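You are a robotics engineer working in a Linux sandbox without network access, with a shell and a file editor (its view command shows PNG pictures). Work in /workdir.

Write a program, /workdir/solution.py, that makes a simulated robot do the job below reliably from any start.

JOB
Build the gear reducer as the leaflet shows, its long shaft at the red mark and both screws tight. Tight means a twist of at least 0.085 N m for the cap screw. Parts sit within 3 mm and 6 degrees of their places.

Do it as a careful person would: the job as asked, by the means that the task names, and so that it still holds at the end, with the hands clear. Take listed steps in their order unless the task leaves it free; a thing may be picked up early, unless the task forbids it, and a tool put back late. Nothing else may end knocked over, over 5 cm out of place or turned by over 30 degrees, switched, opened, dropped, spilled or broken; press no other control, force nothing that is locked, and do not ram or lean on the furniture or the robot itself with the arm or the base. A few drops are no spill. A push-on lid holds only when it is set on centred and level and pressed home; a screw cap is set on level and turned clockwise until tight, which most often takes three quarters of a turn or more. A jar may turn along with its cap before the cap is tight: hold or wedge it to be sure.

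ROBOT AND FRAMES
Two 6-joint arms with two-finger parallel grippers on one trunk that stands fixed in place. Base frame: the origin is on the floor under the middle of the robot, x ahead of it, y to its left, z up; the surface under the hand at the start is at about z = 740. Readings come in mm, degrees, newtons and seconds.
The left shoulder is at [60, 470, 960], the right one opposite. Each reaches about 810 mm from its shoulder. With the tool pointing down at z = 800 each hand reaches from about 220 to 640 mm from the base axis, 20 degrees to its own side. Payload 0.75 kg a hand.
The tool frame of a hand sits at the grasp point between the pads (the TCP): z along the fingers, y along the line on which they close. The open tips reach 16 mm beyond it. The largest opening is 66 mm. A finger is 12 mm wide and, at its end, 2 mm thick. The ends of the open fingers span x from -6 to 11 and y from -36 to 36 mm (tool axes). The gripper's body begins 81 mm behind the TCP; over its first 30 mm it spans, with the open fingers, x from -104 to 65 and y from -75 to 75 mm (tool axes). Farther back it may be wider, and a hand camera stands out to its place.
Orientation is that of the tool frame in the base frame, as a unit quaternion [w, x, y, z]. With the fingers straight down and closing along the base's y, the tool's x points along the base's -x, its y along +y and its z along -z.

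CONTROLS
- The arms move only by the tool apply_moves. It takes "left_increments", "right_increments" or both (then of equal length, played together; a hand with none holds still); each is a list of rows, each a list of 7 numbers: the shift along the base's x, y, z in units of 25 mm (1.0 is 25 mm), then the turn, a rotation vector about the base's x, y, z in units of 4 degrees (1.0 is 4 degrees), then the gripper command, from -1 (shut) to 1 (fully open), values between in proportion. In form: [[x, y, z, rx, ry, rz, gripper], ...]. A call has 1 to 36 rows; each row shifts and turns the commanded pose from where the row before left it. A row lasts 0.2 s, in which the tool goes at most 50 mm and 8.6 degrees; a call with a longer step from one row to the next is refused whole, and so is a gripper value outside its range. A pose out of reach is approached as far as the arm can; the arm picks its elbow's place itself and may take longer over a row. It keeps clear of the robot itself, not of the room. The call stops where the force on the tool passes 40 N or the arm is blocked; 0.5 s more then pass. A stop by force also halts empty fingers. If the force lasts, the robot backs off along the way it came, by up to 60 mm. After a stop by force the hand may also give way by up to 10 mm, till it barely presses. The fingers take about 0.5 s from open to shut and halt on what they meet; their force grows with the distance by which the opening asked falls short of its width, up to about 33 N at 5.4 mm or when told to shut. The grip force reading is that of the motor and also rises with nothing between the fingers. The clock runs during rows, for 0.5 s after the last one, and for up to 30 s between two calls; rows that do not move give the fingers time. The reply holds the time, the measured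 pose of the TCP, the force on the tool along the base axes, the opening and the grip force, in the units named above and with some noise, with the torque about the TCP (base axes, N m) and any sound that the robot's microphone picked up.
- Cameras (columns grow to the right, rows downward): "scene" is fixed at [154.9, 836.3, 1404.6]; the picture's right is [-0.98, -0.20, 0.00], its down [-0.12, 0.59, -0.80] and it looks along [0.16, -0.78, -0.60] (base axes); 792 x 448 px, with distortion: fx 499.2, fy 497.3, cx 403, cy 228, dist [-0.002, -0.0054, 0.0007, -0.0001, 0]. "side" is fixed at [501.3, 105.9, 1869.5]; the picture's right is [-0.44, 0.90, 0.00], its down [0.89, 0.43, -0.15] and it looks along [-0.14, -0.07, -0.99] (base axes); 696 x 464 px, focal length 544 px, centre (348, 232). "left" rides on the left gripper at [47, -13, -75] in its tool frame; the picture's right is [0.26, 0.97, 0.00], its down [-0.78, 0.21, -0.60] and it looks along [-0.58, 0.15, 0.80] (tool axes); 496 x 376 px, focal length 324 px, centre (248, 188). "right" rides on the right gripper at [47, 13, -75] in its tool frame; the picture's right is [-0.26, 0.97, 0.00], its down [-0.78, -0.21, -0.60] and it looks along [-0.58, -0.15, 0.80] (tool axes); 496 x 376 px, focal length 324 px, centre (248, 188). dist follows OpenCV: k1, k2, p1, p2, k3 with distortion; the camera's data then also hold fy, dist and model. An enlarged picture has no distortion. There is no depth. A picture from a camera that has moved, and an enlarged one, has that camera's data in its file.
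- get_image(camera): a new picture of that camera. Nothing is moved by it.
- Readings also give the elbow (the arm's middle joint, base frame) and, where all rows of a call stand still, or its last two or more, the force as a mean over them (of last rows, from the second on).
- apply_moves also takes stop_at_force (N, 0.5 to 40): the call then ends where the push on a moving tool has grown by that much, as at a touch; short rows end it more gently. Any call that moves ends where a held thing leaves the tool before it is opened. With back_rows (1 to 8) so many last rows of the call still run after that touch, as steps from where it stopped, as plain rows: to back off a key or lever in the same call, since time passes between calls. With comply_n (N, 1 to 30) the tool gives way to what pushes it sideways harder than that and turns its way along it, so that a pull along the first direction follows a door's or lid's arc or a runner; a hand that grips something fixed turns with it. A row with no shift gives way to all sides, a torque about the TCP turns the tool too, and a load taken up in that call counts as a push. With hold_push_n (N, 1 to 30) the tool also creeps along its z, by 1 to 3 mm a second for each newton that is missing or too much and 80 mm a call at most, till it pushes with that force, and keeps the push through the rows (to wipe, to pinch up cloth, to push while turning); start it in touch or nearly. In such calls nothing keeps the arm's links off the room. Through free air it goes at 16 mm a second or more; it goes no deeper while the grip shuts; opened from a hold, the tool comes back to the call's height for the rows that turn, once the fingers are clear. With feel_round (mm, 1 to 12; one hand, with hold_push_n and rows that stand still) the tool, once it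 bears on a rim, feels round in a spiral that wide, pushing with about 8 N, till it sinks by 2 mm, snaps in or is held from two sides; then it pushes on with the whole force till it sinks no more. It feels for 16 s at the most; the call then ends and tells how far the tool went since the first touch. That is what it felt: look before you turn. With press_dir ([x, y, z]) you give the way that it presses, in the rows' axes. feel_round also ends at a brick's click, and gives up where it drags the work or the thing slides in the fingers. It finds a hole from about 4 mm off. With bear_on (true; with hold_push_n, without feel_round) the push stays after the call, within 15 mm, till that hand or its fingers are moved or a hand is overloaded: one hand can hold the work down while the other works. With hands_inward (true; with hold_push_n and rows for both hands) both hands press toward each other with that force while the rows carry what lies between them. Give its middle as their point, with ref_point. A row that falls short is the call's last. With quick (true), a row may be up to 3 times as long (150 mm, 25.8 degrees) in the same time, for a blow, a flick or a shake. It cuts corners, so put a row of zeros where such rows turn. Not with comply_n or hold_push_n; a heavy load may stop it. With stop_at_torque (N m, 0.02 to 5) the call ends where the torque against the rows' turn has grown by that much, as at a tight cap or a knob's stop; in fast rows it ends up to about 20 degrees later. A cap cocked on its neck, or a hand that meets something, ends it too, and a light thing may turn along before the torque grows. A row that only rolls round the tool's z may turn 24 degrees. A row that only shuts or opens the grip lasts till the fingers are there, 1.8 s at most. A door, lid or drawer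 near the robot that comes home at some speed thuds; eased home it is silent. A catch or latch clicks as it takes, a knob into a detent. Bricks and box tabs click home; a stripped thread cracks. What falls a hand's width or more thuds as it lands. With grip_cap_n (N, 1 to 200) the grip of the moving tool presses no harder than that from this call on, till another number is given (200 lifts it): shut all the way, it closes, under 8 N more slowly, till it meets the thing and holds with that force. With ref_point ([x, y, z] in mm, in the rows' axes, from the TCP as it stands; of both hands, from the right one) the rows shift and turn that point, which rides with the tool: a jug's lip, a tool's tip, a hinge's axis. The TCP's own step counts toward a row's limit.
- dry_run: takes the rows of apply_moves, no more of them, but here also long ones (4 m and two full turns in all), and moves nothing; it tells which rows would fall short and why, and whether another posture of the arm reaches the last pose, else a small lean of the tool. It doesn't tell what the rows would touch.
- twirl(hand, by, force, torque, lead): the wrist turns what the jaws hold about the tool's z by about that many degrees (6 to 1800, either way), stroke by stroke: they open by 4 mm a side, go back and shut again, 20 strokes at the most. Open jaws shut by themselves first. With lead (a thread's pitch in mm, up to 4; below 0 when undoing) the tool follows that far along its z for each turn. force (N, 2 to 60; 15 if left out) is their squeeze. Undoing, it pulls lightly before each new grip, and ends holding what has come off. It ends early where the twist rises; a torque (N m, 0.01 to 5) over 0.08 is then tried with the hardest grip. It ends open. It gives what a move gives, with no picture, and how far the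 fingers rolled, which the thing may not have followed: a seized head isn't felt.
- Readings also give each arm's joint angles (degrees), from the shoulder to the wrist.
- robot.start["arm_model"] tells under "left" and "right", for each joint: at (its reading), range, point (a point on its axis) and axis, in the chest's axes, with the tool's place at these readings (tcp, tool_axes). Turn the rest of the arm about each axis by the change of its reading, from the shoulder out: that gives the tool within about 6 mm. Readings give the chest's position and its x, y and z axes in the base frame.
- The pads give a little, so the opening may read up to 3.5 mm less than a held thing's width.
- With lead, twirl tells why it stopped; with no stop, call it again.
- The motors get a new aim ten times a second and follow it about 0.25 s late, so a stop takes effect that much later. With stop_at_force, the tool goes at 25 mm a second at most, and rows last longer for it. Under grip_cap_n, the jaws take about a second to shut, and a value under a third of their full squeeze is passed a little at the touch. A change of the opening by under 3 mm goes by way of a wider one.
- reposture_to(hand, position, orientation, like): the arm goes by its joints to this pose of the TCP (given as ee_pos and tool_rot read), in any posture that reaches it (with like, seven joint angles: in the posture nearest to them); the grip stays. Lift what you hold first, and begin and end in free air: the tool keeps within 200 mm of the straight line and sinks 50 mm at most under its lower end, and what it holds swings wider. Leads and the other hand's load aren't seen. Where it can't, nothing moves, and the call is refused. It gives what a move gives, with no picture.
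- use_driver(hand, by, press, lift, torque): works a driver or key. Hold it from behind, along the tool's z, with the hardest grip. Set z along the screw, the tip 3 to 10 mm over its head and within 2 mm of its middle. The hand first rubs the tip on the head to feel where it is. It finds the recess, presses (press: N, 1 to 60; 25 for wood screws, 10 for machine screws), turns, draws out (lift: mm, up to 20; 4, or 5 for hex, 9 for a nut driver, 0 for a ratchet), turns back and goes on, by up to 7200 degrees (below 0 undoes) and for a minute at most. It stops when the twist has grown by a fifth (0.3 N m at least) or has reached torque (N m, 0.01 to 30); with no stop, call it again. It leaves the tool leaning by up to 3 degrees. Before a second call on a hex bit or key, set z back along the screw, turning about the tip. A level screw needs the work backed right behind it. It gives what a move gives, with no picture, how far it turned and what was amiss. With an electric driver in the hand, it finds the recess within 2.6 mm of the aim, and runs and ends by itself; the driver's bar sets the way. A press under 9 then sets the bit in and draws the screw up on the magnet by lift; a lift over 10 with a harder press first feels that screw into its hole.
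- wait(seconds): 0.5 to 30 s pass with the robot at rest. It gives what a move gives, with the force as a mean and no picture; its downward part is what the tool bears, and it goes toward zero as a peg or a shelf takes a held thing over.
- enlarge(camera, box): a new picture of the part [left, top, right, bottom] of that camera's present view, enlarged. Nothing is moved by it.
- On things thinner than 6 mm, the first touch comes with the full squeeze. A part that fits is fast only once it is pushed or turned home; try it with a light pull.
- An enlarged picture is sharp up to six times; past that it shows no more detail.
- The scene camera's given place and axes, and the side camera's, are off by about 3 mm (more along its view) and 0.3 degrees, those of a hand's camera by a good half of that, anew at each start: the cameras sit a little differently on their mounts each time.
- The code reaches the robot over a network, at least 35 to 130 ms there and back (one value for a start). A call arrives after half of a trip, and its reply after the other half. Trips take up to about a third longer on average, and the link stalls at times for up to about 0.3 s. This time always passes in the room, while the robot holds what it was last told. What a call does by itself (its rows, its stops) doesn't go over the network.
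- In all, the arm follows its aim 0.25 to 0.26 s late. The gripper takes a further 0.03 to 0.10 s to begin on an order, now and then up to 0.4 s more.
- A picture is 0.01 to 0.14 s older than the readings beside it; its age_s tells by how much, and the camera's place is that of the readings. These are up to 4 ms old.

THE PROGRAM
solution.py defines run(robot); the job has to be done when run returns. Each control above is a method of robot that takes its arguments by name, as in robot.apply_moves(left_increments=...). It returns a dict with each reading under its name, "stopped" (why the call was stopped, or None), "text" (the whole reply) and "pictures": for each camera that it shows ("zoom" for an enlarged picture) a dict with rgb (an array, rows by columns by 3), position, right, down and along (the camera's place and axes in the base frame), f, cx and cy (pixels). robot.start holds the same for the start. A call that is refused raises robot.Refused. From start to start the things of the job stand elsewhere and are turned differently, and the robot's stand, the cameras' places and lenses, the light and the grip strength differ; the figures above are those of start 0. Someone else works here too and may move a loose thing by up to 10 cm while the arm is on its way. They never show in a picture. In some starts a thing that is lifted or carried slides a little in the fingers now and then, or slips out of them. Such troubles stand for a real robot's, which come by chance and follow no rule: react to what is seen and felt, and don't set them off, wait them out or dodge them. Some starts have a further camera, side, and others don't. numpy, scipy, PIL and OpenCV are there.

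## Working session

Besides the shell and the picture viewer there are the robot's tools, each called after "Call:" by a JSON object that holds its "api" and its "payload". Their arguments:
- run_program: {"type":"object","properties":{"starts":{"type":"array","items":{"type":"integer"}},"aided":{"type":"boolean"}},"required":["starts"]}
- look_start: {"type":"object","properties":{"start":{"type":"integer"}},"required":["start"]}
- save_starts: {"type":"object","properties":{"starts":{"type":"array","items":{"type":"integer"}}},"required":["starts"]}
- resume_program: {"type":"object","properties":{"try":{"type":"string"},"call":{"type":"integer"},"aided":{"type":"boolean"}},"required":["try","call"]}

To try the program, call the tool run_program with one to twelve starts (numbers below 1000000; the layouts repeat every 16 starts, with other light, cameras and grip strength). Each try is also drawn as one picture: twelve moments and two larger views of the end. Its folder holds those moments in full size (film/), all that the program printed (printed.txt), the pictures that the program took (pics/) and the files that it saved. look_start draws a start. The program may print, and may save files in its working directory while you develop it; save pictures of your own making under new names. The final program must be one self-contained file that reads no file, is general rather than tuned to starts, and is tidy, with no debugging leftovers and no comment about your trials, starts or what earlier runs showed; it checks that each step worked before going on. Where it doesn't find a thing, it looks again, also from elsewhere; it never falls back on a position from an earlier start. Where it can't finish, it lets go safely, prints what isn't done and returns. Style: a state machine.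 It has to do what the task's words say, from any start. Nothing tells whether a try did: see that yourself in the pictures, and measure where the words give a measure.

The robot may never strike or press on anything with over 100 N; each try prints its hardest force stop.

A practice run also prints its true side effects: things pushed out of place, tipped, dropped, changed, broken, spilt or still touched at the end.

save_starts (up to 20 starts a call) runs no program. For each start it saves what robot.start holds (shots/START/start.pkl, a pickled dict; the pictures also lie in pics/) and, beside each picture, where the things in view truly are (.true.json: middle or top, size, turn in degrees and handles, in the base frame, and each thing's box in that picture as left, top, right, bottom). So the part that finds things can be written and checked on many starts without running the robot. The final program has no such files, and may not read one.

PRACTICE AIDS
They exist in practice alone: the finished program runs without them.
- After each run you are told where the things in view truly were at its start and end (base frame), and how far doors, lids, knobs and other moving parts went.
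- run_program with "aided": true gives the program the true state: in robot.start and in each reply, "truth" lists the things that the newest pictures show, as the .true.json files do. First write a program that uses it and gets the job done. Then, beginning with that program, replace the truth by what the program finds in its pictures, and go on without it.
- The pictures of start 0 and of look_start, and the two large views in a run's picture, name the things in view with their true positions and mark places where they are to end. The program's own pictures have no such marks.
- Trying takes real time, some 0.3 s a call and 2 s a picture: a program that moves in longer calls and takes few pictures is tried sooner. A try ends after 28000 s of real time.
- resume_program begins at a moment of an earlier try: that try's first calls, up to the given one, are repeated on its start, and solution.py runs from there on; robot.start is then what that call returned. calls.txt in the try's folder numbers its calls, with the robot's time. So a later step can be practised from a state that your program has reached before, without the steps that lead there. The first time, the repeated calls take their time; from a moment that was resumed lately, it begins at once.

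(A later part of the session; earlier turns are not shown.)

```bash
cd /workdir; cat src/00* src/10_geometry.py src/15_dev.py src/20_arm.py
```

```text
import cv2
import numpy as np
from scipy.optimize import least_squares
from scipy.spatial import ConvexHull
from scipy.spatial.transform import Rotation

inv = np.linalg.inv
norm = np.linalg.norm


class Setback(Exception):
    """A step did not work out; the state machine decides what to do about it."""


# ---------------------------------------------------------------- geometry (mm, degrees, 4 x 4 poses)

def pose(R=None, p=(0, 0, 0)):
    R = np.eye(3) if R is None else np.asarray(R)
    T = np.zeros(np.broadcast_shapes(R.shape[:-2], np.shape(p)[:-1]) + (4, 4))
    T[..., :3, :3], T[..., :3, 3], T[..., 3, 3] = R, p, 1
    return T


def rot(axis, degrees):
    """Rotation matrices about x (0), y (1) or z (2)."""
    a = np.radians(degrees)
    i, j = (axis + 1) % 3, (axis + 2) % 3
    R = np.zeros(np.shape(a) + (3, 3))
    R[..., axis, axis] = 1
    R[..., i, i] = R[..., j, j] = np.cos(a)
    R[..., j, i], R[..., i, j] = np.sin(a), -np.sin(a)
    return R


def shift(x=0.0, y=0.0, z=0.0):
    return pose(p=(x, y, z))


def spin(degrees):
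    return pose(rot(2, degrees))


def upright(p, yaw=0.0):
    return pose(rot(2, yaw), p)


def from_twist(x):
    return pose(Rotation.from_rotvec(x[:3], degrees=True).as_matrix(), x[3:6])


def turn_of(R):
    return Rotation.from_matrix(R[..., :3, :3]).as_rotvec(degrees=True)


def to_twist(T):
    return np.concatenate([turn_of(T), T[..., :3, 3]], -1)


def carry(T, points):
    return np.asarray(points, float) @ np.swapaxes(T[..., :3, :3], -1, -2) + T[..., None, :3, 3]


def yaw_of(T):
    return np.degrees(np.arctan2(T[..., 1, 0] - T[..., 0, 1], T[..., 0, 0] + T[..., 1, 1]))


def tilt_of(T):
    return np.degrees(np.arccos(np.clip(T[..., 2, 2], -1, 1)))


def wrap(angle, period=360.0):
    return (angle + period / 2) % period - period / 2


def unit(degrees):
    a = np.radians(degrees)
    return np.stack([np.cos(a), np.sin(a)], -1)


def between(A, B, share):
    """The pose that lies this share of the way from A to B."""
    R = Rotation.from_rotvec(turn_of(B @ inv(A)) * share, degrees=True).as_matrix()
    return pose(R @ A[:3, :3], A[:3, 3] + (B[:3, 3] - A[:3, 3]) * share)


class Solid:
    """A convex body, kept as its corners and its bounding planes."""

    def __init__(self, corners):
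        self.corners = np.asarray(corners, float)
        self.planes = np.unique(ConvexHull(self.corners).equations.round(5), axis=0)

    def depth(self, points):
        """About the distance of the points from the body; negative inside."""
        return (points @ self.planes[:, :3].T + self.planes[:, 3]).max(-1)

    def hides(self, points, eye, margin):
        """Which points the body, grown by the margin, hides from the eye."""
        start = points @ self.planes[:, :3].T + self.planes[:, 3] - margin
        slope = (eye - points) @ self.planes[:, :3].T
        slope[np.abs(slope) < 1e-9] = 1e-9
        t = -start / slope
        enter = np.where(slope < 0, t, 0).max(1)
        leave = np.where(slope > 0, t, 1).min(1)
        return enter < leave


def prism(outline, z0, z1):
    return Solid([[x, y, z] for x, y in outline for z in (z0, z1)])


def cylinder(radius, z0, z1, x=0.0, y=0.0):
    return prism(polygon(radius, 16) + [x, y], z0, z1)


def rectangle(x0, x1, y0, y1):
    return np.array([[x0, y0], [x1, y0], [x1, y1], [x0, y1]], float)


def rounded(half_x, half_y, radius):
    corners = rectangle(radius - half_x, half_x - radius, radius - half_y, half_y - radius)
    return np.vstack([corner + radius * unit(180 + 90 * k + np.linspace(0, 90, 4)) for k, corner in enumerate(corners)])


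def polygon(radius, count=24):
    return radius * unit(np.arange(count) * 360 / count)


def block(x0, x1, y0, y1, z0, z1):
    return prism(rectangle(x0, x1, y0, y1), z0, z1)
#devblock
import pickle, time
np.set_printoptions(suppress=True, precision=2, linewidth=190)
SHOTS = [0]; MOVES = []
def say(*a):
    print(*[round(float(x), 2) if isinstance(x, (float, np.floating)) else tuple(round(float(y), 1) for y in x) if isinstance(x, tuple) else x for x in a])
def show(tag, v, *items):
    im = (255 * (v.rgb / 255) ** .8).astype(np.uint8).copy()
    for model, T, others in items:
        E = visible_edges(v, model, T, list(others))
        if len(E) == 0: continue
        L = inv(v.T) @ T; scale = v.focal / carry(L, E[:, :3])[:, 2].mean(); noise = np.hypot(.45, .1 * scale)
        f, n, c = v.search(L, E, max(2, .4 * model.grain * scale)); U = v.project(carry(L, E[:, :3])); good = (abs(((f - U) * n).sum(1)) < 2 * noise) & (c > 5)
        for u, g in zip(U, good): cv2.circle(im, tuple(int(k) for k in np.round(u * 8)), 8, (0, 255, 255) if g else (255, 0, 255), -1, cv2.LINE_AA, 3)
    SHOTS[0] += 1
    cv2.putText(im, "%d %s" % (SHOTS[0], tag), (4, 368), 0, .55, (255, 255, 0), 2)
    cv2.imwrite("o%03d.jpg" % SHOTS[0], im[:, :, ::-1], [1, 88])
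    return "[o%d]" % SHOTS[0]
class Counted:
    def __init__(self, robot, start=None, calls=0):
        self._robot, self.start, self.Refused, self.calls, self.last = robot, start or robot.start, robot.Refused, calls, robot.start
    def __getattr__(self, name):
        def call(**k):
            self.calls += 1
            self.last = getattr(self._robot, name)(**k) if True else None
            if "t" in self.last: self.t = self.last["t"]
            return self.last
        return call
def checkpoint(robot, obj):
    named = {id(v): k for k, v in globals().items() if isinstance(v, (type, Shape)) and k.isidentifier() and (not isinstance(v, type) or v.__module__ == __name__)}
    class P(pickle.Pickler):
        def persistent_id(self, o): return "robot" if o is robot else named.get(id(o))
    with open("ck_%03d.pkl" % robot.calls, "wb") as f: P(f).dump((robot.start, robot.calls, obj))
    return "<ck %d t %.0f>" % (robot.calls, robot.__dict__.get("t", 0))
def restore(robot, path):
    counted = Counted(robot)
    class U(pickle.Unpickler):
        def persistent_load(self, k): return counted if k == "robot" else globals()[k]
    counted.start, counted.calls, obj = U(open(path, "rb")).load()
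    return counted, obj
#enddev


# ---------------------------------------------------------------- the arms

MAX_OPENING = 66.0
JOINT_LEVER = np.array([9.0, 9.0, 6.0, 3.5, 3.5, 1.0])  # mm at the tool for a degree at the joint


class Arm:
    """One arm: kinematics, calibration and motion. Poses are true poses unless they are called read."""

    def __init__(self, robot, side):
        self.robot, self.side = robot, side
        start = robot.start
        model = start["arm_model"][side]
        points = np.array(model["point"]) + start["chest position"]
        tool = pose(Rotation.from_matrix(np.transpose(model["tool_axes"])).as_matrix(),
                    np.add(model["tcp"], start["chest position"]))
        self.shoulder = points[1]
        self.upper, self.fore = norm(points[3] - points[1]), norm(points[5] - points[3])
        self.hand = norm(tool[:3, 3] - points[5])
        self.bend = np.degrees(np.arccos((points[3, 2] - points[1, 2]) / self.upper)) - model["at"][1]
        self.reply = start
        self.mount = inv(self.read()) @ camera_pose(start["pictures"][side])
        self.errors = np.zeros(18)  # of the joints' zeros, the camera's seat and the arm's own seat
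        self.forget_command()
        self.grip = MAX_OPENING
        self.load, self.in_hand = None, None  # the thing that it holds, and its pose in the tool frame

    def forward(self, q):
        q = np.asarray(q, float)
        waist = rot(2, q[..., 0])
        fore = waist @ rot(1, q[..., 1] + q[..., 2])
        R = fore @ rot(2, q[..., 3]) @ rot(1, q[..., 4]) @ rot(2, q[..., 5])
        upper = (waist @ rot(1, q[..., 1] + self.bend))[..., 2]
        return pose(R, self.shoulder + self.upper * upper + self.fore * fore[..., 2] + self.hand * R[..., 2])

    def inverse(self, T):
        """Joint angles, elbow up; a pose that is too far gives the stretched arm."""
        wrist = T[..., :3, 3] - self.hand * T[..., :3, 2] - self.shoulder
        reach = np.minimum(norm(wrist, axis=-1), self.upper + self.fore - 1e-6)
        waist = np.degrees(np.arctan2(wrist[..., 1], wrist[..., 0]))
        line = np.degrees(np.arctan2(norm(wrist[..., :2], axis=-1), wrist[..., 2]))
        rise, fall = (np.degrees(np.arccos(np.clip((a * a + reach ** 2 - b * b) / (2 * a * reach), -1, 1)))
                      for a, b in ((self.upper, self.fore), (self.fore, self.upper)))
        W = np.swapaxes(rot(2, waist) @ rot(1, line + fall), -1, -2) @ T[..., :3, :3]
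        return np.stack([waist, line - rise - self.bend, rise + fall + self.bend,
                         np.degrees(np.arctan2(W[..., 1, 2], W[..., 0, 2])), tilt_of(W),
                         np.degrees(np.arctan2(W[..., 2, 1], -W[..., 2, 0]))], -1)

    def stand(self):
        return pose(p=self.shoulder) @ from_twist(self.errors[12:]) @ pose(p=-self.shoulder)

    def at(self, q):
        """The tool's true pose at these joint readings."""
        return self.stand() @ self.forward(q + self.errors[:6])

    def joints(self, T):
        """The joint readings at which the tool truly has this pose."""
        return self.inverse(inv(self.stand()) @ T) - self.errors[:6]

    def ease(self, T):
        """Degrees to spare at the tightest joint; negative out of reach."""
        q = self.joints(T)
        low, high = [-120, -60, 22, -80, 12, -172], [120, 67, 150, 80, 123, 172]
        return np.minimum(q - low, high - q).min(-1)

    def read(self):
        w, x, y, z = self.reply[self.side + "_tool_rot"]
        return pose(Rotation.from_quat([x, y, z, w]).as_matrix(), self.reply[self.side + "_ee_pos"])

    def tool(self):
        return self.at(self.inverse(self.read()))

    def lens(self):
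        """The camera's pose in the tool frame."""
        return self.mount @ from_twist(self.errors[6:12])

    def opening(self):
        return self.reply[self.side + "_opening"]

    def force(self):
        return np.array(self.reply[self.side + "_wrist_force"])

    def slack(self, q):
        """How far each joint's command has to lead it against gravity, and how much more against friction."""
        upper, fore = (np.sin(np.radians(angle)) for angle in (q[..., 1] + self.bend, q[..., 1] + q[..., 2]))
        hand = (rot(2, -q[..., 0]) @ self.forward(q)[..., :3, :3])[..., 2]
        elbow = 0.42 * fore + 0.1 * hand[..., 0]
        shoulder = np.abs(0.66 * upper + elbow)
        none = np.zeros_like(elbow)
        return (np.stack([none, -1.35 * shoulder, -1.05 * elbow, none, none, none], -1),
                np.stack([none, 0.65 * shoulder, none, none, none, none], -1) + [0.12, 0.22, 0.38, 0.16, 0.2, 0.15])

    def forget_command(self):
        """Takes the commanded pose, which the robot doesn't tell, to be one at which the arm would hang as it does."""
        q = self.inverse(self.read())
        self.command = self.forward(q + self.slack(q)[0])

    def send(self, commands, **options):
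        """Plays read poses as rows; returns why the robot stopped, or None."""
        for first in range(0, len(commands), 36):
            rows = []
            for T in commands[first:first + 36]:
                step = np.r_[(T[:3, 3] - self.command[:3, 3]) / 25, turn_of(T @ inv(self.command)) / 4]
                rows.append(step.tolist() + [2 * self.grip / MAX_OPENING - 1])
                self.command = T
            self.reply = self.robot.apply_moves(**{self.side + "_increments": rows}, **options)
            if self.reply["stopped"]:
                self.command = self.read()
                return self.reply["stopped"]
        return None

    def follow(self, path, speed=40.0, turn=7.0, free=True, **options):
        """Moves along joint readings (rows of six), starting and ending gently, and allows for sag and friction."""
        here = self.inverse(self.read())
        path = np.vstack([here, path])
        sag, friction = self.slack(path)
        aims, heading = [self.inverse(self.command)], np.zeros(6)
        for k in range(1, len(path)):
            step = path[k] - path[k - 1]
            heading = np.where(np.abs(step) * JOINT_LEVER > 0.2, np.sign(step), heading)
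            aims.append(path[k] + sag[k] + friction[k] * heading)
        fine = np.vstack([np.linspace(a, b, 12, endpoint=False) for a, b in zip(aims, aims[1:])] + [aims[-1]])
        poses = self.forward(fine)
        rows = np.maximum(norm(np.diff(poses[:, :3, 3], axis=0), axis=1) / speed,
                          norm(turn_of(poses[1:] @ inv(poses[:-1])), axis=1) / turn)
        progress = np.r_[0, np.cumsum(rows + 1e-6)]
        count = max(int(progress[-1]), 1)
        while True:
            count += 1
            pace = np.minimum(np.minimum(np.arange(1, count + 1) * 0.35, np.arange(count, 0, -1) * 0.25), 1)
            if pace.sum() >= progress[-1]:
                break
        marks = np.cumsum(pace) / pace.sum() * progress[-1]
        stopped = self.send(self.forward(np.stack([np.interp(marks, progress, column) for column in fine.T], 1)), **options)
        there = self.inverse(self.read())
        MOVES.append((self.side, here, path, aims[-1], there, speed, self.load and self.load.shape.name, self.force(), self.reply[self.side + "_moment"], free))  #dev
        if free and not stopped:
            lag = aims[-1] - there - sag[-1]
            expected = np.where((there - path[-2]) * heading > 0.05, friction[-1] * heading,
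                                np.clip(lag, -friction[-1], friction[-1]))
            self.command = self.forward(aims[-1] + 0.6 * (expected - lag))
        return stopped

    def line(self, T, speed=20.0, **options):
        """Moves straight to the pose."""
        here = self.tool()
        count = 1 + int(max(norm(T[:3, 3] - here[:3, 3]) / 15, norm(turn_of(T @ inv(here))) / 10))
        return self.follow(self.joints(np.array([between(here, T, (k + 1) / count) for k in range(count)])),
                           speed, **options)

    def settle(self, T, tolerance=1.0, tries=3):
        """Moves to the pose and makes up for what the soft joints leave over."""
        for _ in range(tries):
            miss = to_twist(inv(T) @ self.tool())
            if norm(miss[3:]) < tolerance and norm(miss[:3]) < max(tolerance, 0.8):
                return
            if self.line(T):
                raise Setback("the %s hand was stopped on its way" % self.side)

    def set_grip(self, opening, **options):
        self.grip = float(np.clip(opening, 0, MAX_OPENING))
        return self.send([self.command] * 2, **options)


def camera_pose(picture):
    axes = np.transpose([picture["right"], picture["down"], picture["along"]])
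    return pose(Rotation.from_matrix(axes).as_matrix(), picture["position"])cat: 'src/00*': No such file or directory
```

```bash
cd /workdir; cat src/30_edges.py src/40_shapes.py
```

```text
# ---------------------------------------------------------------- fitting edge models to pictures
# An edge sample is a row of twelve numbers: point, tangent, outward direction, and the change of colour
# that is expected on going outward (zeros for any change).

ANY, LIGHTER, DARKER = np.zeros(3), np.full(3, 0.577), np.full(3, -0.577)
OFF_RED, OFF_GREEN = np.array([-0.82, 0.41, 0.41]), np.array([0.75, -0.65, -0.1])
OFF_BLUE, OFF_YELLOW = np.array([0.5, 0.3, -0.8]), np.array([-0.55, -0.25, 0.8])


def samples(points, tangents, outward, change):
    return np.hstack(np.broadcast_arrays(np.asarray(points, float), tangents, outward, change))


def segment(a, b, outward, change, count):
    a, b = np.asarray(a, float), np.asarray(b, float)
    share = (np.arange(count)[:, None] + 1) / (count + 1)
    return samples(a + (b - a) * share, (b - a) / norm(b - a), outward, change)


def circle(radius, z, change, count=32, x=0.0, y=0.0):
    out = np.c_[unit(np.arange(count) * 360 / count), np.zeros(count)]
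    return samples(radius * out + [x, y, z], np.cross([0, 0, 1], out), out, change)


def flanks(eye, radius, z0, z1, change, count=8, x=0.0, y=0.0):
    """The two straight outlines of a cylinder."""
    toward = eye[:2] - [x, y]
    heading = np.degrees(np.arctan2(toward[1], toward[0]))
    spread = np.degrees(np.arccos(min(radius / max(norm(toward), 1e-6), 1)))
    return np.vstack([segment([*(radius * out + [x, y]), z0], [*(radius * out + [x, y]), z1], [*out, 0], change, count)
                      for out in unit([heading - spread, heading + spread])])


def contour(eye, outline, z0, z1, change, step=5.0, hole=False):
    """The outline of an upright prism or hole: its foot where the wall faces the eye, elsewhere its top."""
    side = np.roll(outline, -1, axis=0) - outline
    length = norm(side, axis=1)
    counts = np.ceil(length / step).astype(int)
    index = np.repeat(np.arange(len(outline)), counts)
    share = (np.arange(len(index)) - np.repeat(np.cumsum(counts) - counts, counts) + 1) / (counts[index] + 1)
    points, along = outline[index] + side[index] * share[:, None], (side / length[:, None])[index]
    out = along[:, ::-1] * ([-1, 1] if hole else [1, -1])
    z = np.where(((eye[:2] - points) * out).sum(1) > 0, z0, z1)
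    return samples(np.c_[points, z], np.c_[along, 0 * z], np.c_[out, 0 * z], change)


def cylinder_outline(eye, radius, z0, z1, change, count=32):
    return contour(eye, polygon(radius / np.cos(np.pi / count), count), z0, z1, change, 99)


def far_arc(eye, radius, z, change, count):
    edges = circle(radius, z, change, 2 * count)
    return edges[((eye - edges[:, :3]) * edges[:, 6:9]).sum(1) < 0]


def moved(T, edges):
    return np.hstack([carry(T, edges[:, :3]), edges[:, 3:6] @ T[:3, :3].T, edges[:, 6:9] @ T[:3, :3].T, edges[:, 9:]])


def unhidden(points, eye, bodies, margin):
    """Which points are in plain view; bodies are pairs of a pose and a solid."""
    seen = np.ones(len(points), bool)
    for T, solid in bodies:
        back = inv(T)
        seen &= ~solid.hides(carry(back, points), carry(back, [eye])[0], margin)
    return seen


class View:
    """A picture with its camera's pose and the bodies that may stand in its way."""

    def __init__(self, picture, T, screens=()):
        self.T, self.screens = T, list(screens)
        self.rgb = picture["rgb"]
        self.focal, self.centre = picture["f"], np.array([picture["cx"], picture["cy"]]) - 0.5
        self.size = np.array(self.rgb.shape[1::-1])
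        self.smooth = cv2.GaussianBlur(self.rgb.astype(np.float32), (0, 0), 0.7)

    def project(self, points):
        """Pixels of points given in the camera's frame."""
        return points[..., :2] / np.maximum(points[..., 2:], 1e-3) * self.focal + self.centre

    def pixels(self, points):
        return self.project(carry(inv(self.T), points))

    def inside(self, pixels, border=3):
        return ((pixels > border) & (pixels < self.size - 1 - border)).all(-1)

    def rays(self, pixels):
        pixels = np.asarray(pixels, float)
        return np.concatenate([(pixels - self.centre) / self.focal, np.ones(pixels.shape[:-1] + (1,))], -1) @ self.T[:3, :3].T

    def on_level(self, pixels, z):
        rays = self.rays(pixels)
        return self.T[:3, 3] + rays * (z - self.T[2, 3]) / np.minimum(rays[..., 2:], -1e-6)

    def colours(self, pixels):
        pixels = pixels.astype(np.float32)
        return cv2.remap(self.smooth, pixels[..., 0], pixels[..., 1], cv2.INTER_LINEAR, borderMode=cv2.BORDER_REPLICATE)

    def normals(self, T, edges):
        """Pixels and outward pixel directions of the edges of a model whose pose in the camera's frame is T."""
        pixels = self.project(carry(T, edges[:, :3]))
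        along, out = (self.project(carry(T, edges[:, :3] + 0.05 * edges[:, k:k + 3])) - pixels for k in (3, 6))
        normal = along[..., ::-1] * [-1, 1] / (norm(along, axis=-1, keepdims=True) + 1e-12)
        return pixels, normal * np.where((normal * out).sum(-1, keepdims=True) < 0, -1, 1)

    def search(self, T, edges, reach):
        """Looks across each edge, up to reach pixels; returns the pixels found, the normals and the contrasts."""
        pixels, normal = self.normals(T, edges)
        offsets = np.arange(-np.ceil(reach) - 1.5, np.ceil(reach) + 1.6, 0.5)
        across = pixels[:, None] + normal[:, None] * offsets[:, None]
        along = (normal[:, ::-1] * [1, -1])[:, None]
        profile = sum(self.colours(across + along * k) for k in (-1, 0, 1)) / 3
        strength, offsets = contrast(profile[:, 3:] - profile[:, :-3], edges[:, None, 9:]), offsets[2:-1] - 0.25
        left, middle, right = strength[:, :-2], strength[:, 1:-1], strength[:, 2:]
        peaks = np.where((middle >= left) & (middle >= right), np.sqrt(np.maximum(middle, 0)), 0)
        best = np.arange(len(edges)), np.argmax(peaks * np.exp(-0.5 * (offsets[1:-1] / reach) ** 2), 1)
        fraction = 0.5 * (left - right)[best] / np.minimum((left - 2 * middle + right)[best], -1e-6)
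        offset = offsets[1:-1][best[1]] + 0.5 * np.clip(fraction, -1, 1)
        return pixels + normal * offset[:, None], normal, peaks[best] ** 2


def contrast(step, change):
    return np.where(change.any(-1), (step * change).sum(-1), norm(step, axis=-1) * 0.8)


class Match:
    """A model laid over a picture: its pose, the share of its edges that were found, and how sure the pose is."""

    def __init__(self, T, quality=0.0, count=0, information=None):
        self.pose, self.quality, self.count, self.information = T, quality, count, information


def visible_edges(view, model, T, others):
    eye = carry(inv(T), [view.T[:3, 3]])[0]
    edges = model.edges(eye)
    edges = edges[unhidden(edges[:, :3], eye, model.bodies(), -0.45)]
    points = carry(T, edges[:, :3])
    return edges[view.inside(view.pixels(points)) & unhidden(points, view.T[:3, 3], view.screens + others, 0.8)]


def slide(view, model, T, span, others):
    """Slides the model in its own level, by up to span, to where its edges meet most contrast; gives score and pose."""
    edges = visible_edges(view, model, T, others)
    if len(edges) < 10:
        return 0.0, T
    edges = edges[np.linspace(0, len(edges) - 1, min(len(edges), 150)).astype(int)]
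    local = inv(view.T) @ T
    _, normal = view.normals(local, edges)
    scale = view.focal / carry(local, edges[:, :3])[:, 2].mean()
    step = max(min(span / 8, model.grain), 1.2 / scale)
    line = np.arange(-np.ceil(span / step), np.ceil(span / step) + 1) * step
    shifts = np.stack(np.meshgrid(line, line, 0.0), -1).reshape(-1, 1, 3)
    pixels = view.project(carry(local, edges[:, :3] + shifts))
    across = normal * max(1.5, 0.7 * step * scale)
    found = contrast(view.colours(pixels + across) - view.colours(pixels - across), edges[:, 9:])
    scores = np.sqrt(np.clip(found, 0, 60)).mean(1) - 0.3 * (norm(shifts[:, 0], axis=1) / max(span, step)) ** 2
    return scores.max(), T @ pose(p=shifts[scores.argmax(), 0])


def refine(view, model, T, guess, spread, others, pivot):
    """Draws the model's edges onto those of the picture; spread says how far it may lie from the guess."""
    centre = shift(z=pivot)
    prior = np.diag(1 / np.where([1, 1, model.period, 1, 1, 1], spread, 0.01) ** 2)
    for stage, reach in enumerate((1.6, 1.6, 1.0, 0.6, 0.4, 0.4)):
        if stage in (0, 2):
            edges = visible_edges(view, model, T, others)
        if len(edges) < 10:
            return Match(T)
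        scale = view.focal / carry(inv(view.T) @ T, edges[:, :3])[:, 2].mean()
        reach = max(reach * model.grain * scale, 5 * reach)
        noise = np.hypot(0.45, 0.1 * scale)
        found, normal, strength = view.search(inv(view.T) @ T, edges, reach)
        for _ in range(4):
            local = inv(view.T) @ T
            points = carry(local, edges[:, :3])
            miss = ((found - view.project(points)) * normal).sum(1)
            pull = np.c_[normal, -(normal * points[:, :2]).sum(1) / points[:, 2]] * view.focal / points[:, 2:] @ local[:3, :3]
            slopes = np.c_[np.radians(np.cross(edges[:, :3] - centre[:3, 3], pull)), pull]
            weight = np.clip(strength / 12, 0, 1) / (1 + (miss / max(noise, reach / 3)) ** 2) / noise ** 2
            information = (slopes.T * weight) @ slopes * min(1, 40 / len(edges))
            step = np.linalg.solve(information + prior, (slopes.T * weight) @ miss * min(1, 40 / len(edges))
                                   - prior @ to_twist(inv(guess @ centre) @ T @ centre))
            T = T @ centre @ from_twist(step) @ inv(centre)
    good = (np.abs(miss) < 2 * noise) & (strength > 5)
    return Match(T, good.mean(), good.sum(), information)


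def fit(view, model, guess, spread, span=0.0, turns=(0.0,), others=(), pivot=0.0):
    """The best match of the model near the guess, tried at these turns about its axis."""
    others = list(others)
    starts = sorted((slide(view, model, guess @ spin(turn), span, others) + (turn,) for turn in turns), key=lambda s: -s[0])
    return max((refine(view, model, T, guess @ spin(turn), spread, others, pivot) for _, T, turn in starts[:2]),
               key=lambda match: match.quality)


# ---------------------------------------------------------------- the shapes of the things
# Each shape stands on its origin with z up.

class Shape:
    name = ""
    period = 0.0     # the turn after which it looks the same; 0 if it is round
    grain = 1.2      # about half the distance between its edges
    height = 0.0
    radius = 0.0     # of its footprint
    solids = ()
    width = 0.0      # between the fingers
    pinch = 0.0      # the height at which it is gripped

    def bodies(self):
        return [(np.eye(4), solid) for solid in self.solids]

    def turns(self):
        """The turns at which to try it when nothing is known of its turn."""
        step = np.degrees(1.5 * self.grain / self.radius)
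        return np.linspace(0, self.period, int(self.period / step) + 1, endpoint=False)


class Base(Shape):
    """The red mark lies at -x."""
    name, period, grain, height, radius = "base", 360.0, 2.5, 92.0, 144.0
    plate, seats, posts = 15.0, (-60.0, 0.0, 60.0), (-118.0, 118.0)
    solids = [block(-135, 135, -50, 50, 0, 15)] + [cylinder(8, 15, 92, x) for x in posts]

    def edges(self, eye):
        pockets = [contour(eye, rectangle(x - 24.7, x + 24.7, -29.75, 29.75), 15, 18, LIGHTER, 6, True) for x in self.seats]
        tops = [circle(r, 92, change, 12, x) for x in self.posts for r, change in ((2.7, LIGHTER), (7.85, DARKER))]
        return np.vstack(pockets + tops + [contour(eye, rectangle(-95.4, 95.4, -36.85, 36.85), 15, 18, LIGHTER, 6),
                                           contour(eye, rectangle(-131.1, -101.1, -46, -18), 15.2, 15.2, OFF_RED, 5)])


class Housing(Shape):
    period, radius, pinch = 180.0, 35.0, 12.5

    def __init__(self, colour, change, height, boss):
        self.name, self.change, self.height, self.boss = colour + " housing", change, height, boss
        self.width = 2 * boss
        self.solids = [prism(rounded(29, 24, 7.7), 0, 4.4), cylinder(boss, 4.4, height)]

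    def edges(self, eye):
        return np.vstack([contour(eye, rounded(29, 24, 7.7), 0, 4.4, self.change, 3.5),
                          circle(14.58, self.height, ANY), circle(self.boss - 0.82, self.height, ANY)])


class Bearing(Shape):
    name, grain, height, radius, width, pinch = "bearing", 0.8, 12.0, 13.0, 26.0, 8.5
    solids = [cylinder(13, 0, 12)]

    def edges(self, eye):
        return np.vstack([circle(10.85, 12, OFF_RED), circle(7.2, 12, -OFF_RED, 24), circle(12.65, 12, DARKER),
                          circle(5.6, 12, LIGHTER, 20)])


class Shaft(Shape):
    radius, width, pinch = 8.0, 12.0, 53.0

    def __init__(self, name, collar, height, change):
        self.name, self.collar, self.height, self.change = name + " shaft", collar, height, change
        self.solids = [cylinder(4.8, 0, 16), cylinder(8, 16, collar), cylinder(6.3, collar, 67), cylinder(4.8, 67, 80)]
        if height > 81:
            self.solids.append(cylinder(3.9, 80, height - 1))

    def edges(self, eye):
        edges = [cylinder_outline(eye, 8, 16, self.collar - 0.4, self.change, 20), flanks(eye, 4.8, 1, 16, self.change, 4),
                 flanks(eye, 6.45, self.collar, 66, self.change, 10), flanks(eye, 4.8, 67, 79, self.change, 5)]
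        if self.collar > 20:
            edges.append(flanks(eye, 8, 16, self.collar, self.change, 6))
        tip, top = (3.95, self.height - 1) if self.height > 81 else (4.8, 79.2)
        if self.height > 81:
            edges.append(flanks(eye, tip, 82, top, self.change, 5))
        return np.vstack(edges + [far_arc(eye, tip, top, self.change, 8), circle(2.9, self.height, ANY, 12)])


class Gear(Shape):
    grain, height, disc, hub, width, pinch = 0.9, 22.0, 10.0, 14.0, 28.0, 16.5

    def __init__(self, name, teeth, change):
        self.name, self.change, self.period, self.radius = name + " gear", change, 360 / teeth, teeth + 2.0
        tooth = [(-2.5, -2.0), (0, -1.4), (2, -0.55), (2, 0.55), (0, 1.4), (-2.5, 2.0)]
        self.outline = np.array([(teeth + out) * unit(k * self.period + np.degrees(side / teeth))
                                 for k in range(teeth) for out, side in tooth])
        self.solids = [cylinder(teeth + 2.3, 0, self.disc), cylinder(self.hub, self.disc, self.height)]

    def edges(self, eye):
        teeth = contour(eye, self.outline, self.disc, self.disc, ANY, 99)
        return np.vstack([teeth[np.isin(np.arange(len(teeth)) % 6, (1, 2, 3))], circle(self.hub - 0.6, self.height, ANY, 40)])


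class Bar(Shape):
    name, period, grain, height, radius, width, pinch = "bridge bar", 180.0, 2.0, 10.0, 131.0, 28.0, 3.5
    solids = [block(-130, 130, -14, 14, 0, 10)]

    def edges(self, eye):
        return np.vstack([contour(eye, rectangle(-130, 130, -14, 14), 10, 10, ANY, 6)]
                         + [circle(7, 10, OFF_YELLOW, 16, x) for x in Base.seats]
                         + [circle(3.3, 10, ANY, 10, x) for x in Base.posts])


class Screw(Shape):
    name, grain, radius, shank, height, width, pinch = "screw", 0.8, 5.0, 30.0, 36.0, 10.0, 31.5
    solids = [cylinder(3, 0, shank), cylinder(4.9, shank, height)]

    def edges(self, eye):
        return np.vstack([cylinder_outline(eye, 4.95, self.shank, self.height - 0.5, LIGHTER, 24),
                          flanks(eye, 4.95, self.shank, self.height - 0.5, LIGHTER, 3), circle(3.4, self.height, LIGHTER, 16),
                          cylinder_outline(eye, 2.95, 0.2, self.shank, LIGHTER, 20), flanks(eye, 2.95, 0, self.shank, LIGHTER, 10)])


class Wheel(Shape):
    name, height, radius, width, pinch = "hand wheel", 22.0, 21.0, 42.0, 14.5
    solids = [cylinder(9, 0, 10), cylinder(21, 10, 22)]

    def edges(self, eye):
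        return np.vstack([cylinder_outline(eye, 20.9, 10.5, 21.5, OFF_GREEN, 48), circle(20.3, 22, ANY, 24)])


class Fixture(Shape):
    """Something that only has to be kept clear of."""

    def __init__(self, name, radius, solids):
        self.name, self.radius, self.solids = name, radius, solids


class Assembly(Base):
    """The base with the things that sit on it; their poses count from the base."""
    grain = 1.5

    def __init__(self):
        self.things = []

    def bodies(self):
        return super().bodies() + [body for thing in self.things for body in thing.bodies()]

    def edges(self, eye):
        return np.vstack([super().edges(eye)] + [moved(thing.pose, thing.shape.edges(carry(inv(thing.pose), [eye])[0]))
                                                 for thing in self.things])


class Thing:
    def __init__(self, shape, T):
        self.shape, self.pose = shape, T

    def bodies(self):
        return [(self.pose @ T, solid) for T, solid in self.shape.bodies()]


BASE, BEARING, BAR, SCREW, WHEEL = Base(), Bearing(), Bar(), Screw(), Wheel()
BLUE_HOUSING, GREEN_HOUSING = Housing("blue", OFF_BLUE, 22.75, 18.6), Housing("green", OFF_GREEN, 19.65, 20.5)
LONG_SHAFT, SHORT_SHAFT = Shaft("long", 19.0, 98.0, ANY), Shaft("short", 19.0, 81.0, LIGHTER)
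STEPPED_SHAFT = Shaft("stepped", 41.0, 81.0, OFF_YELLOW)
SMALL_GEAR, LARGE_GEAR = Gear("small", 20, OFF_RED), Gear("large", 40, OFF_YELLOW)


# ---------------------------------------------------------------- the hand, in the tool frame

PINCH = np.array([3.0, 0.0, 14.0])  # where the fingers, which lean inward, meet a thing
FINGER = np.array([  # z, x from, x to, and inner and outer face counted from the tip's inner face
    [16, -2, 8, 0, 1.5], [0, -8, 13, 1, 7], [-20, -15, 19, 3, 15], [-35, -21, 25, 4, 23], [-50, -26, 32, 5.5, 27],
    [-72, -18, 22, 6, 27]])
PALM = ((-18, 23, -75, 75, -104, -72), (43, 67, -25, 25, -93, -69), (-104, -35, -23, 23, -125, -81),
        (-36, 36, -24, 24, -200, -100))
FINGER_SOLIDS = [Solid([[x, side * y, z] for z, *row in FINGER for x in row[:2] for y in row[2:]]) for side in (-1, 1)]


class Fingers(Shape):
    """The outline of the open fingers as the hand's own camera sees it."""
    period, grain = 360.0, 2.0

    def edges(self, eye):
        left = np.vstack([segment([7, 32.77, 16], [-1.47, 32.77, 16], [0, -1, 1], LIGHTER, 8),
                          segment([-1.47, 32.77, 16], [-14.21, 36.24, -20], [-1, 0, 0], LIGHTER, 12),
                          segment([8.06, 35.66, 16], [13.49, 46.28, -10], [1, 0, 0], LIGHTER, 12)])
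        return np.vstack([left, left * ([1, -1, 1] * 3 + [1, 1, 1])])


def finger_bodies(tool, opening):
    return [(tool @ shift(y=side * opening / 2), solid) for side, solid in zip((-1, 1), FINGER_SOLIDS)]


def box_points(x0, x1, y0, y1, z0, z1, step):
    axes = [np.linspace(a, b, int(np.ceil((b - a) / step)) + 1) for a, b in ((x0, x1), (y0, y1), (z0, z1))]
    points = np.stack(np.meshgrid(*axes), -1).reshape(-1, 3)
    return points[((points == [x0, y0, z0]) | (points == [x1, y1, z1])).any(1)]


def hand_points(opening, tips=True):
    """Points spread over the hand's surface."""
    points = [box_points(*box, 15) for box in PALM]
    points = [box[box[:, 2] >= box[:, 2].max() - 70] for box in points]
    for z in np.arange(16 if tips else 8, -72, -8):
        x0, x1, inner, outer = (np.interp(-z, -FINGER[:, 0], column) for column in FINGER.T[1:])
        ring = box_points(x0, x1, inner + opening / 2, outer + opening / 2, z, z, 12)
        points += [ring, ring * [1, -1, 1]]
    return np.vstack(points)
```

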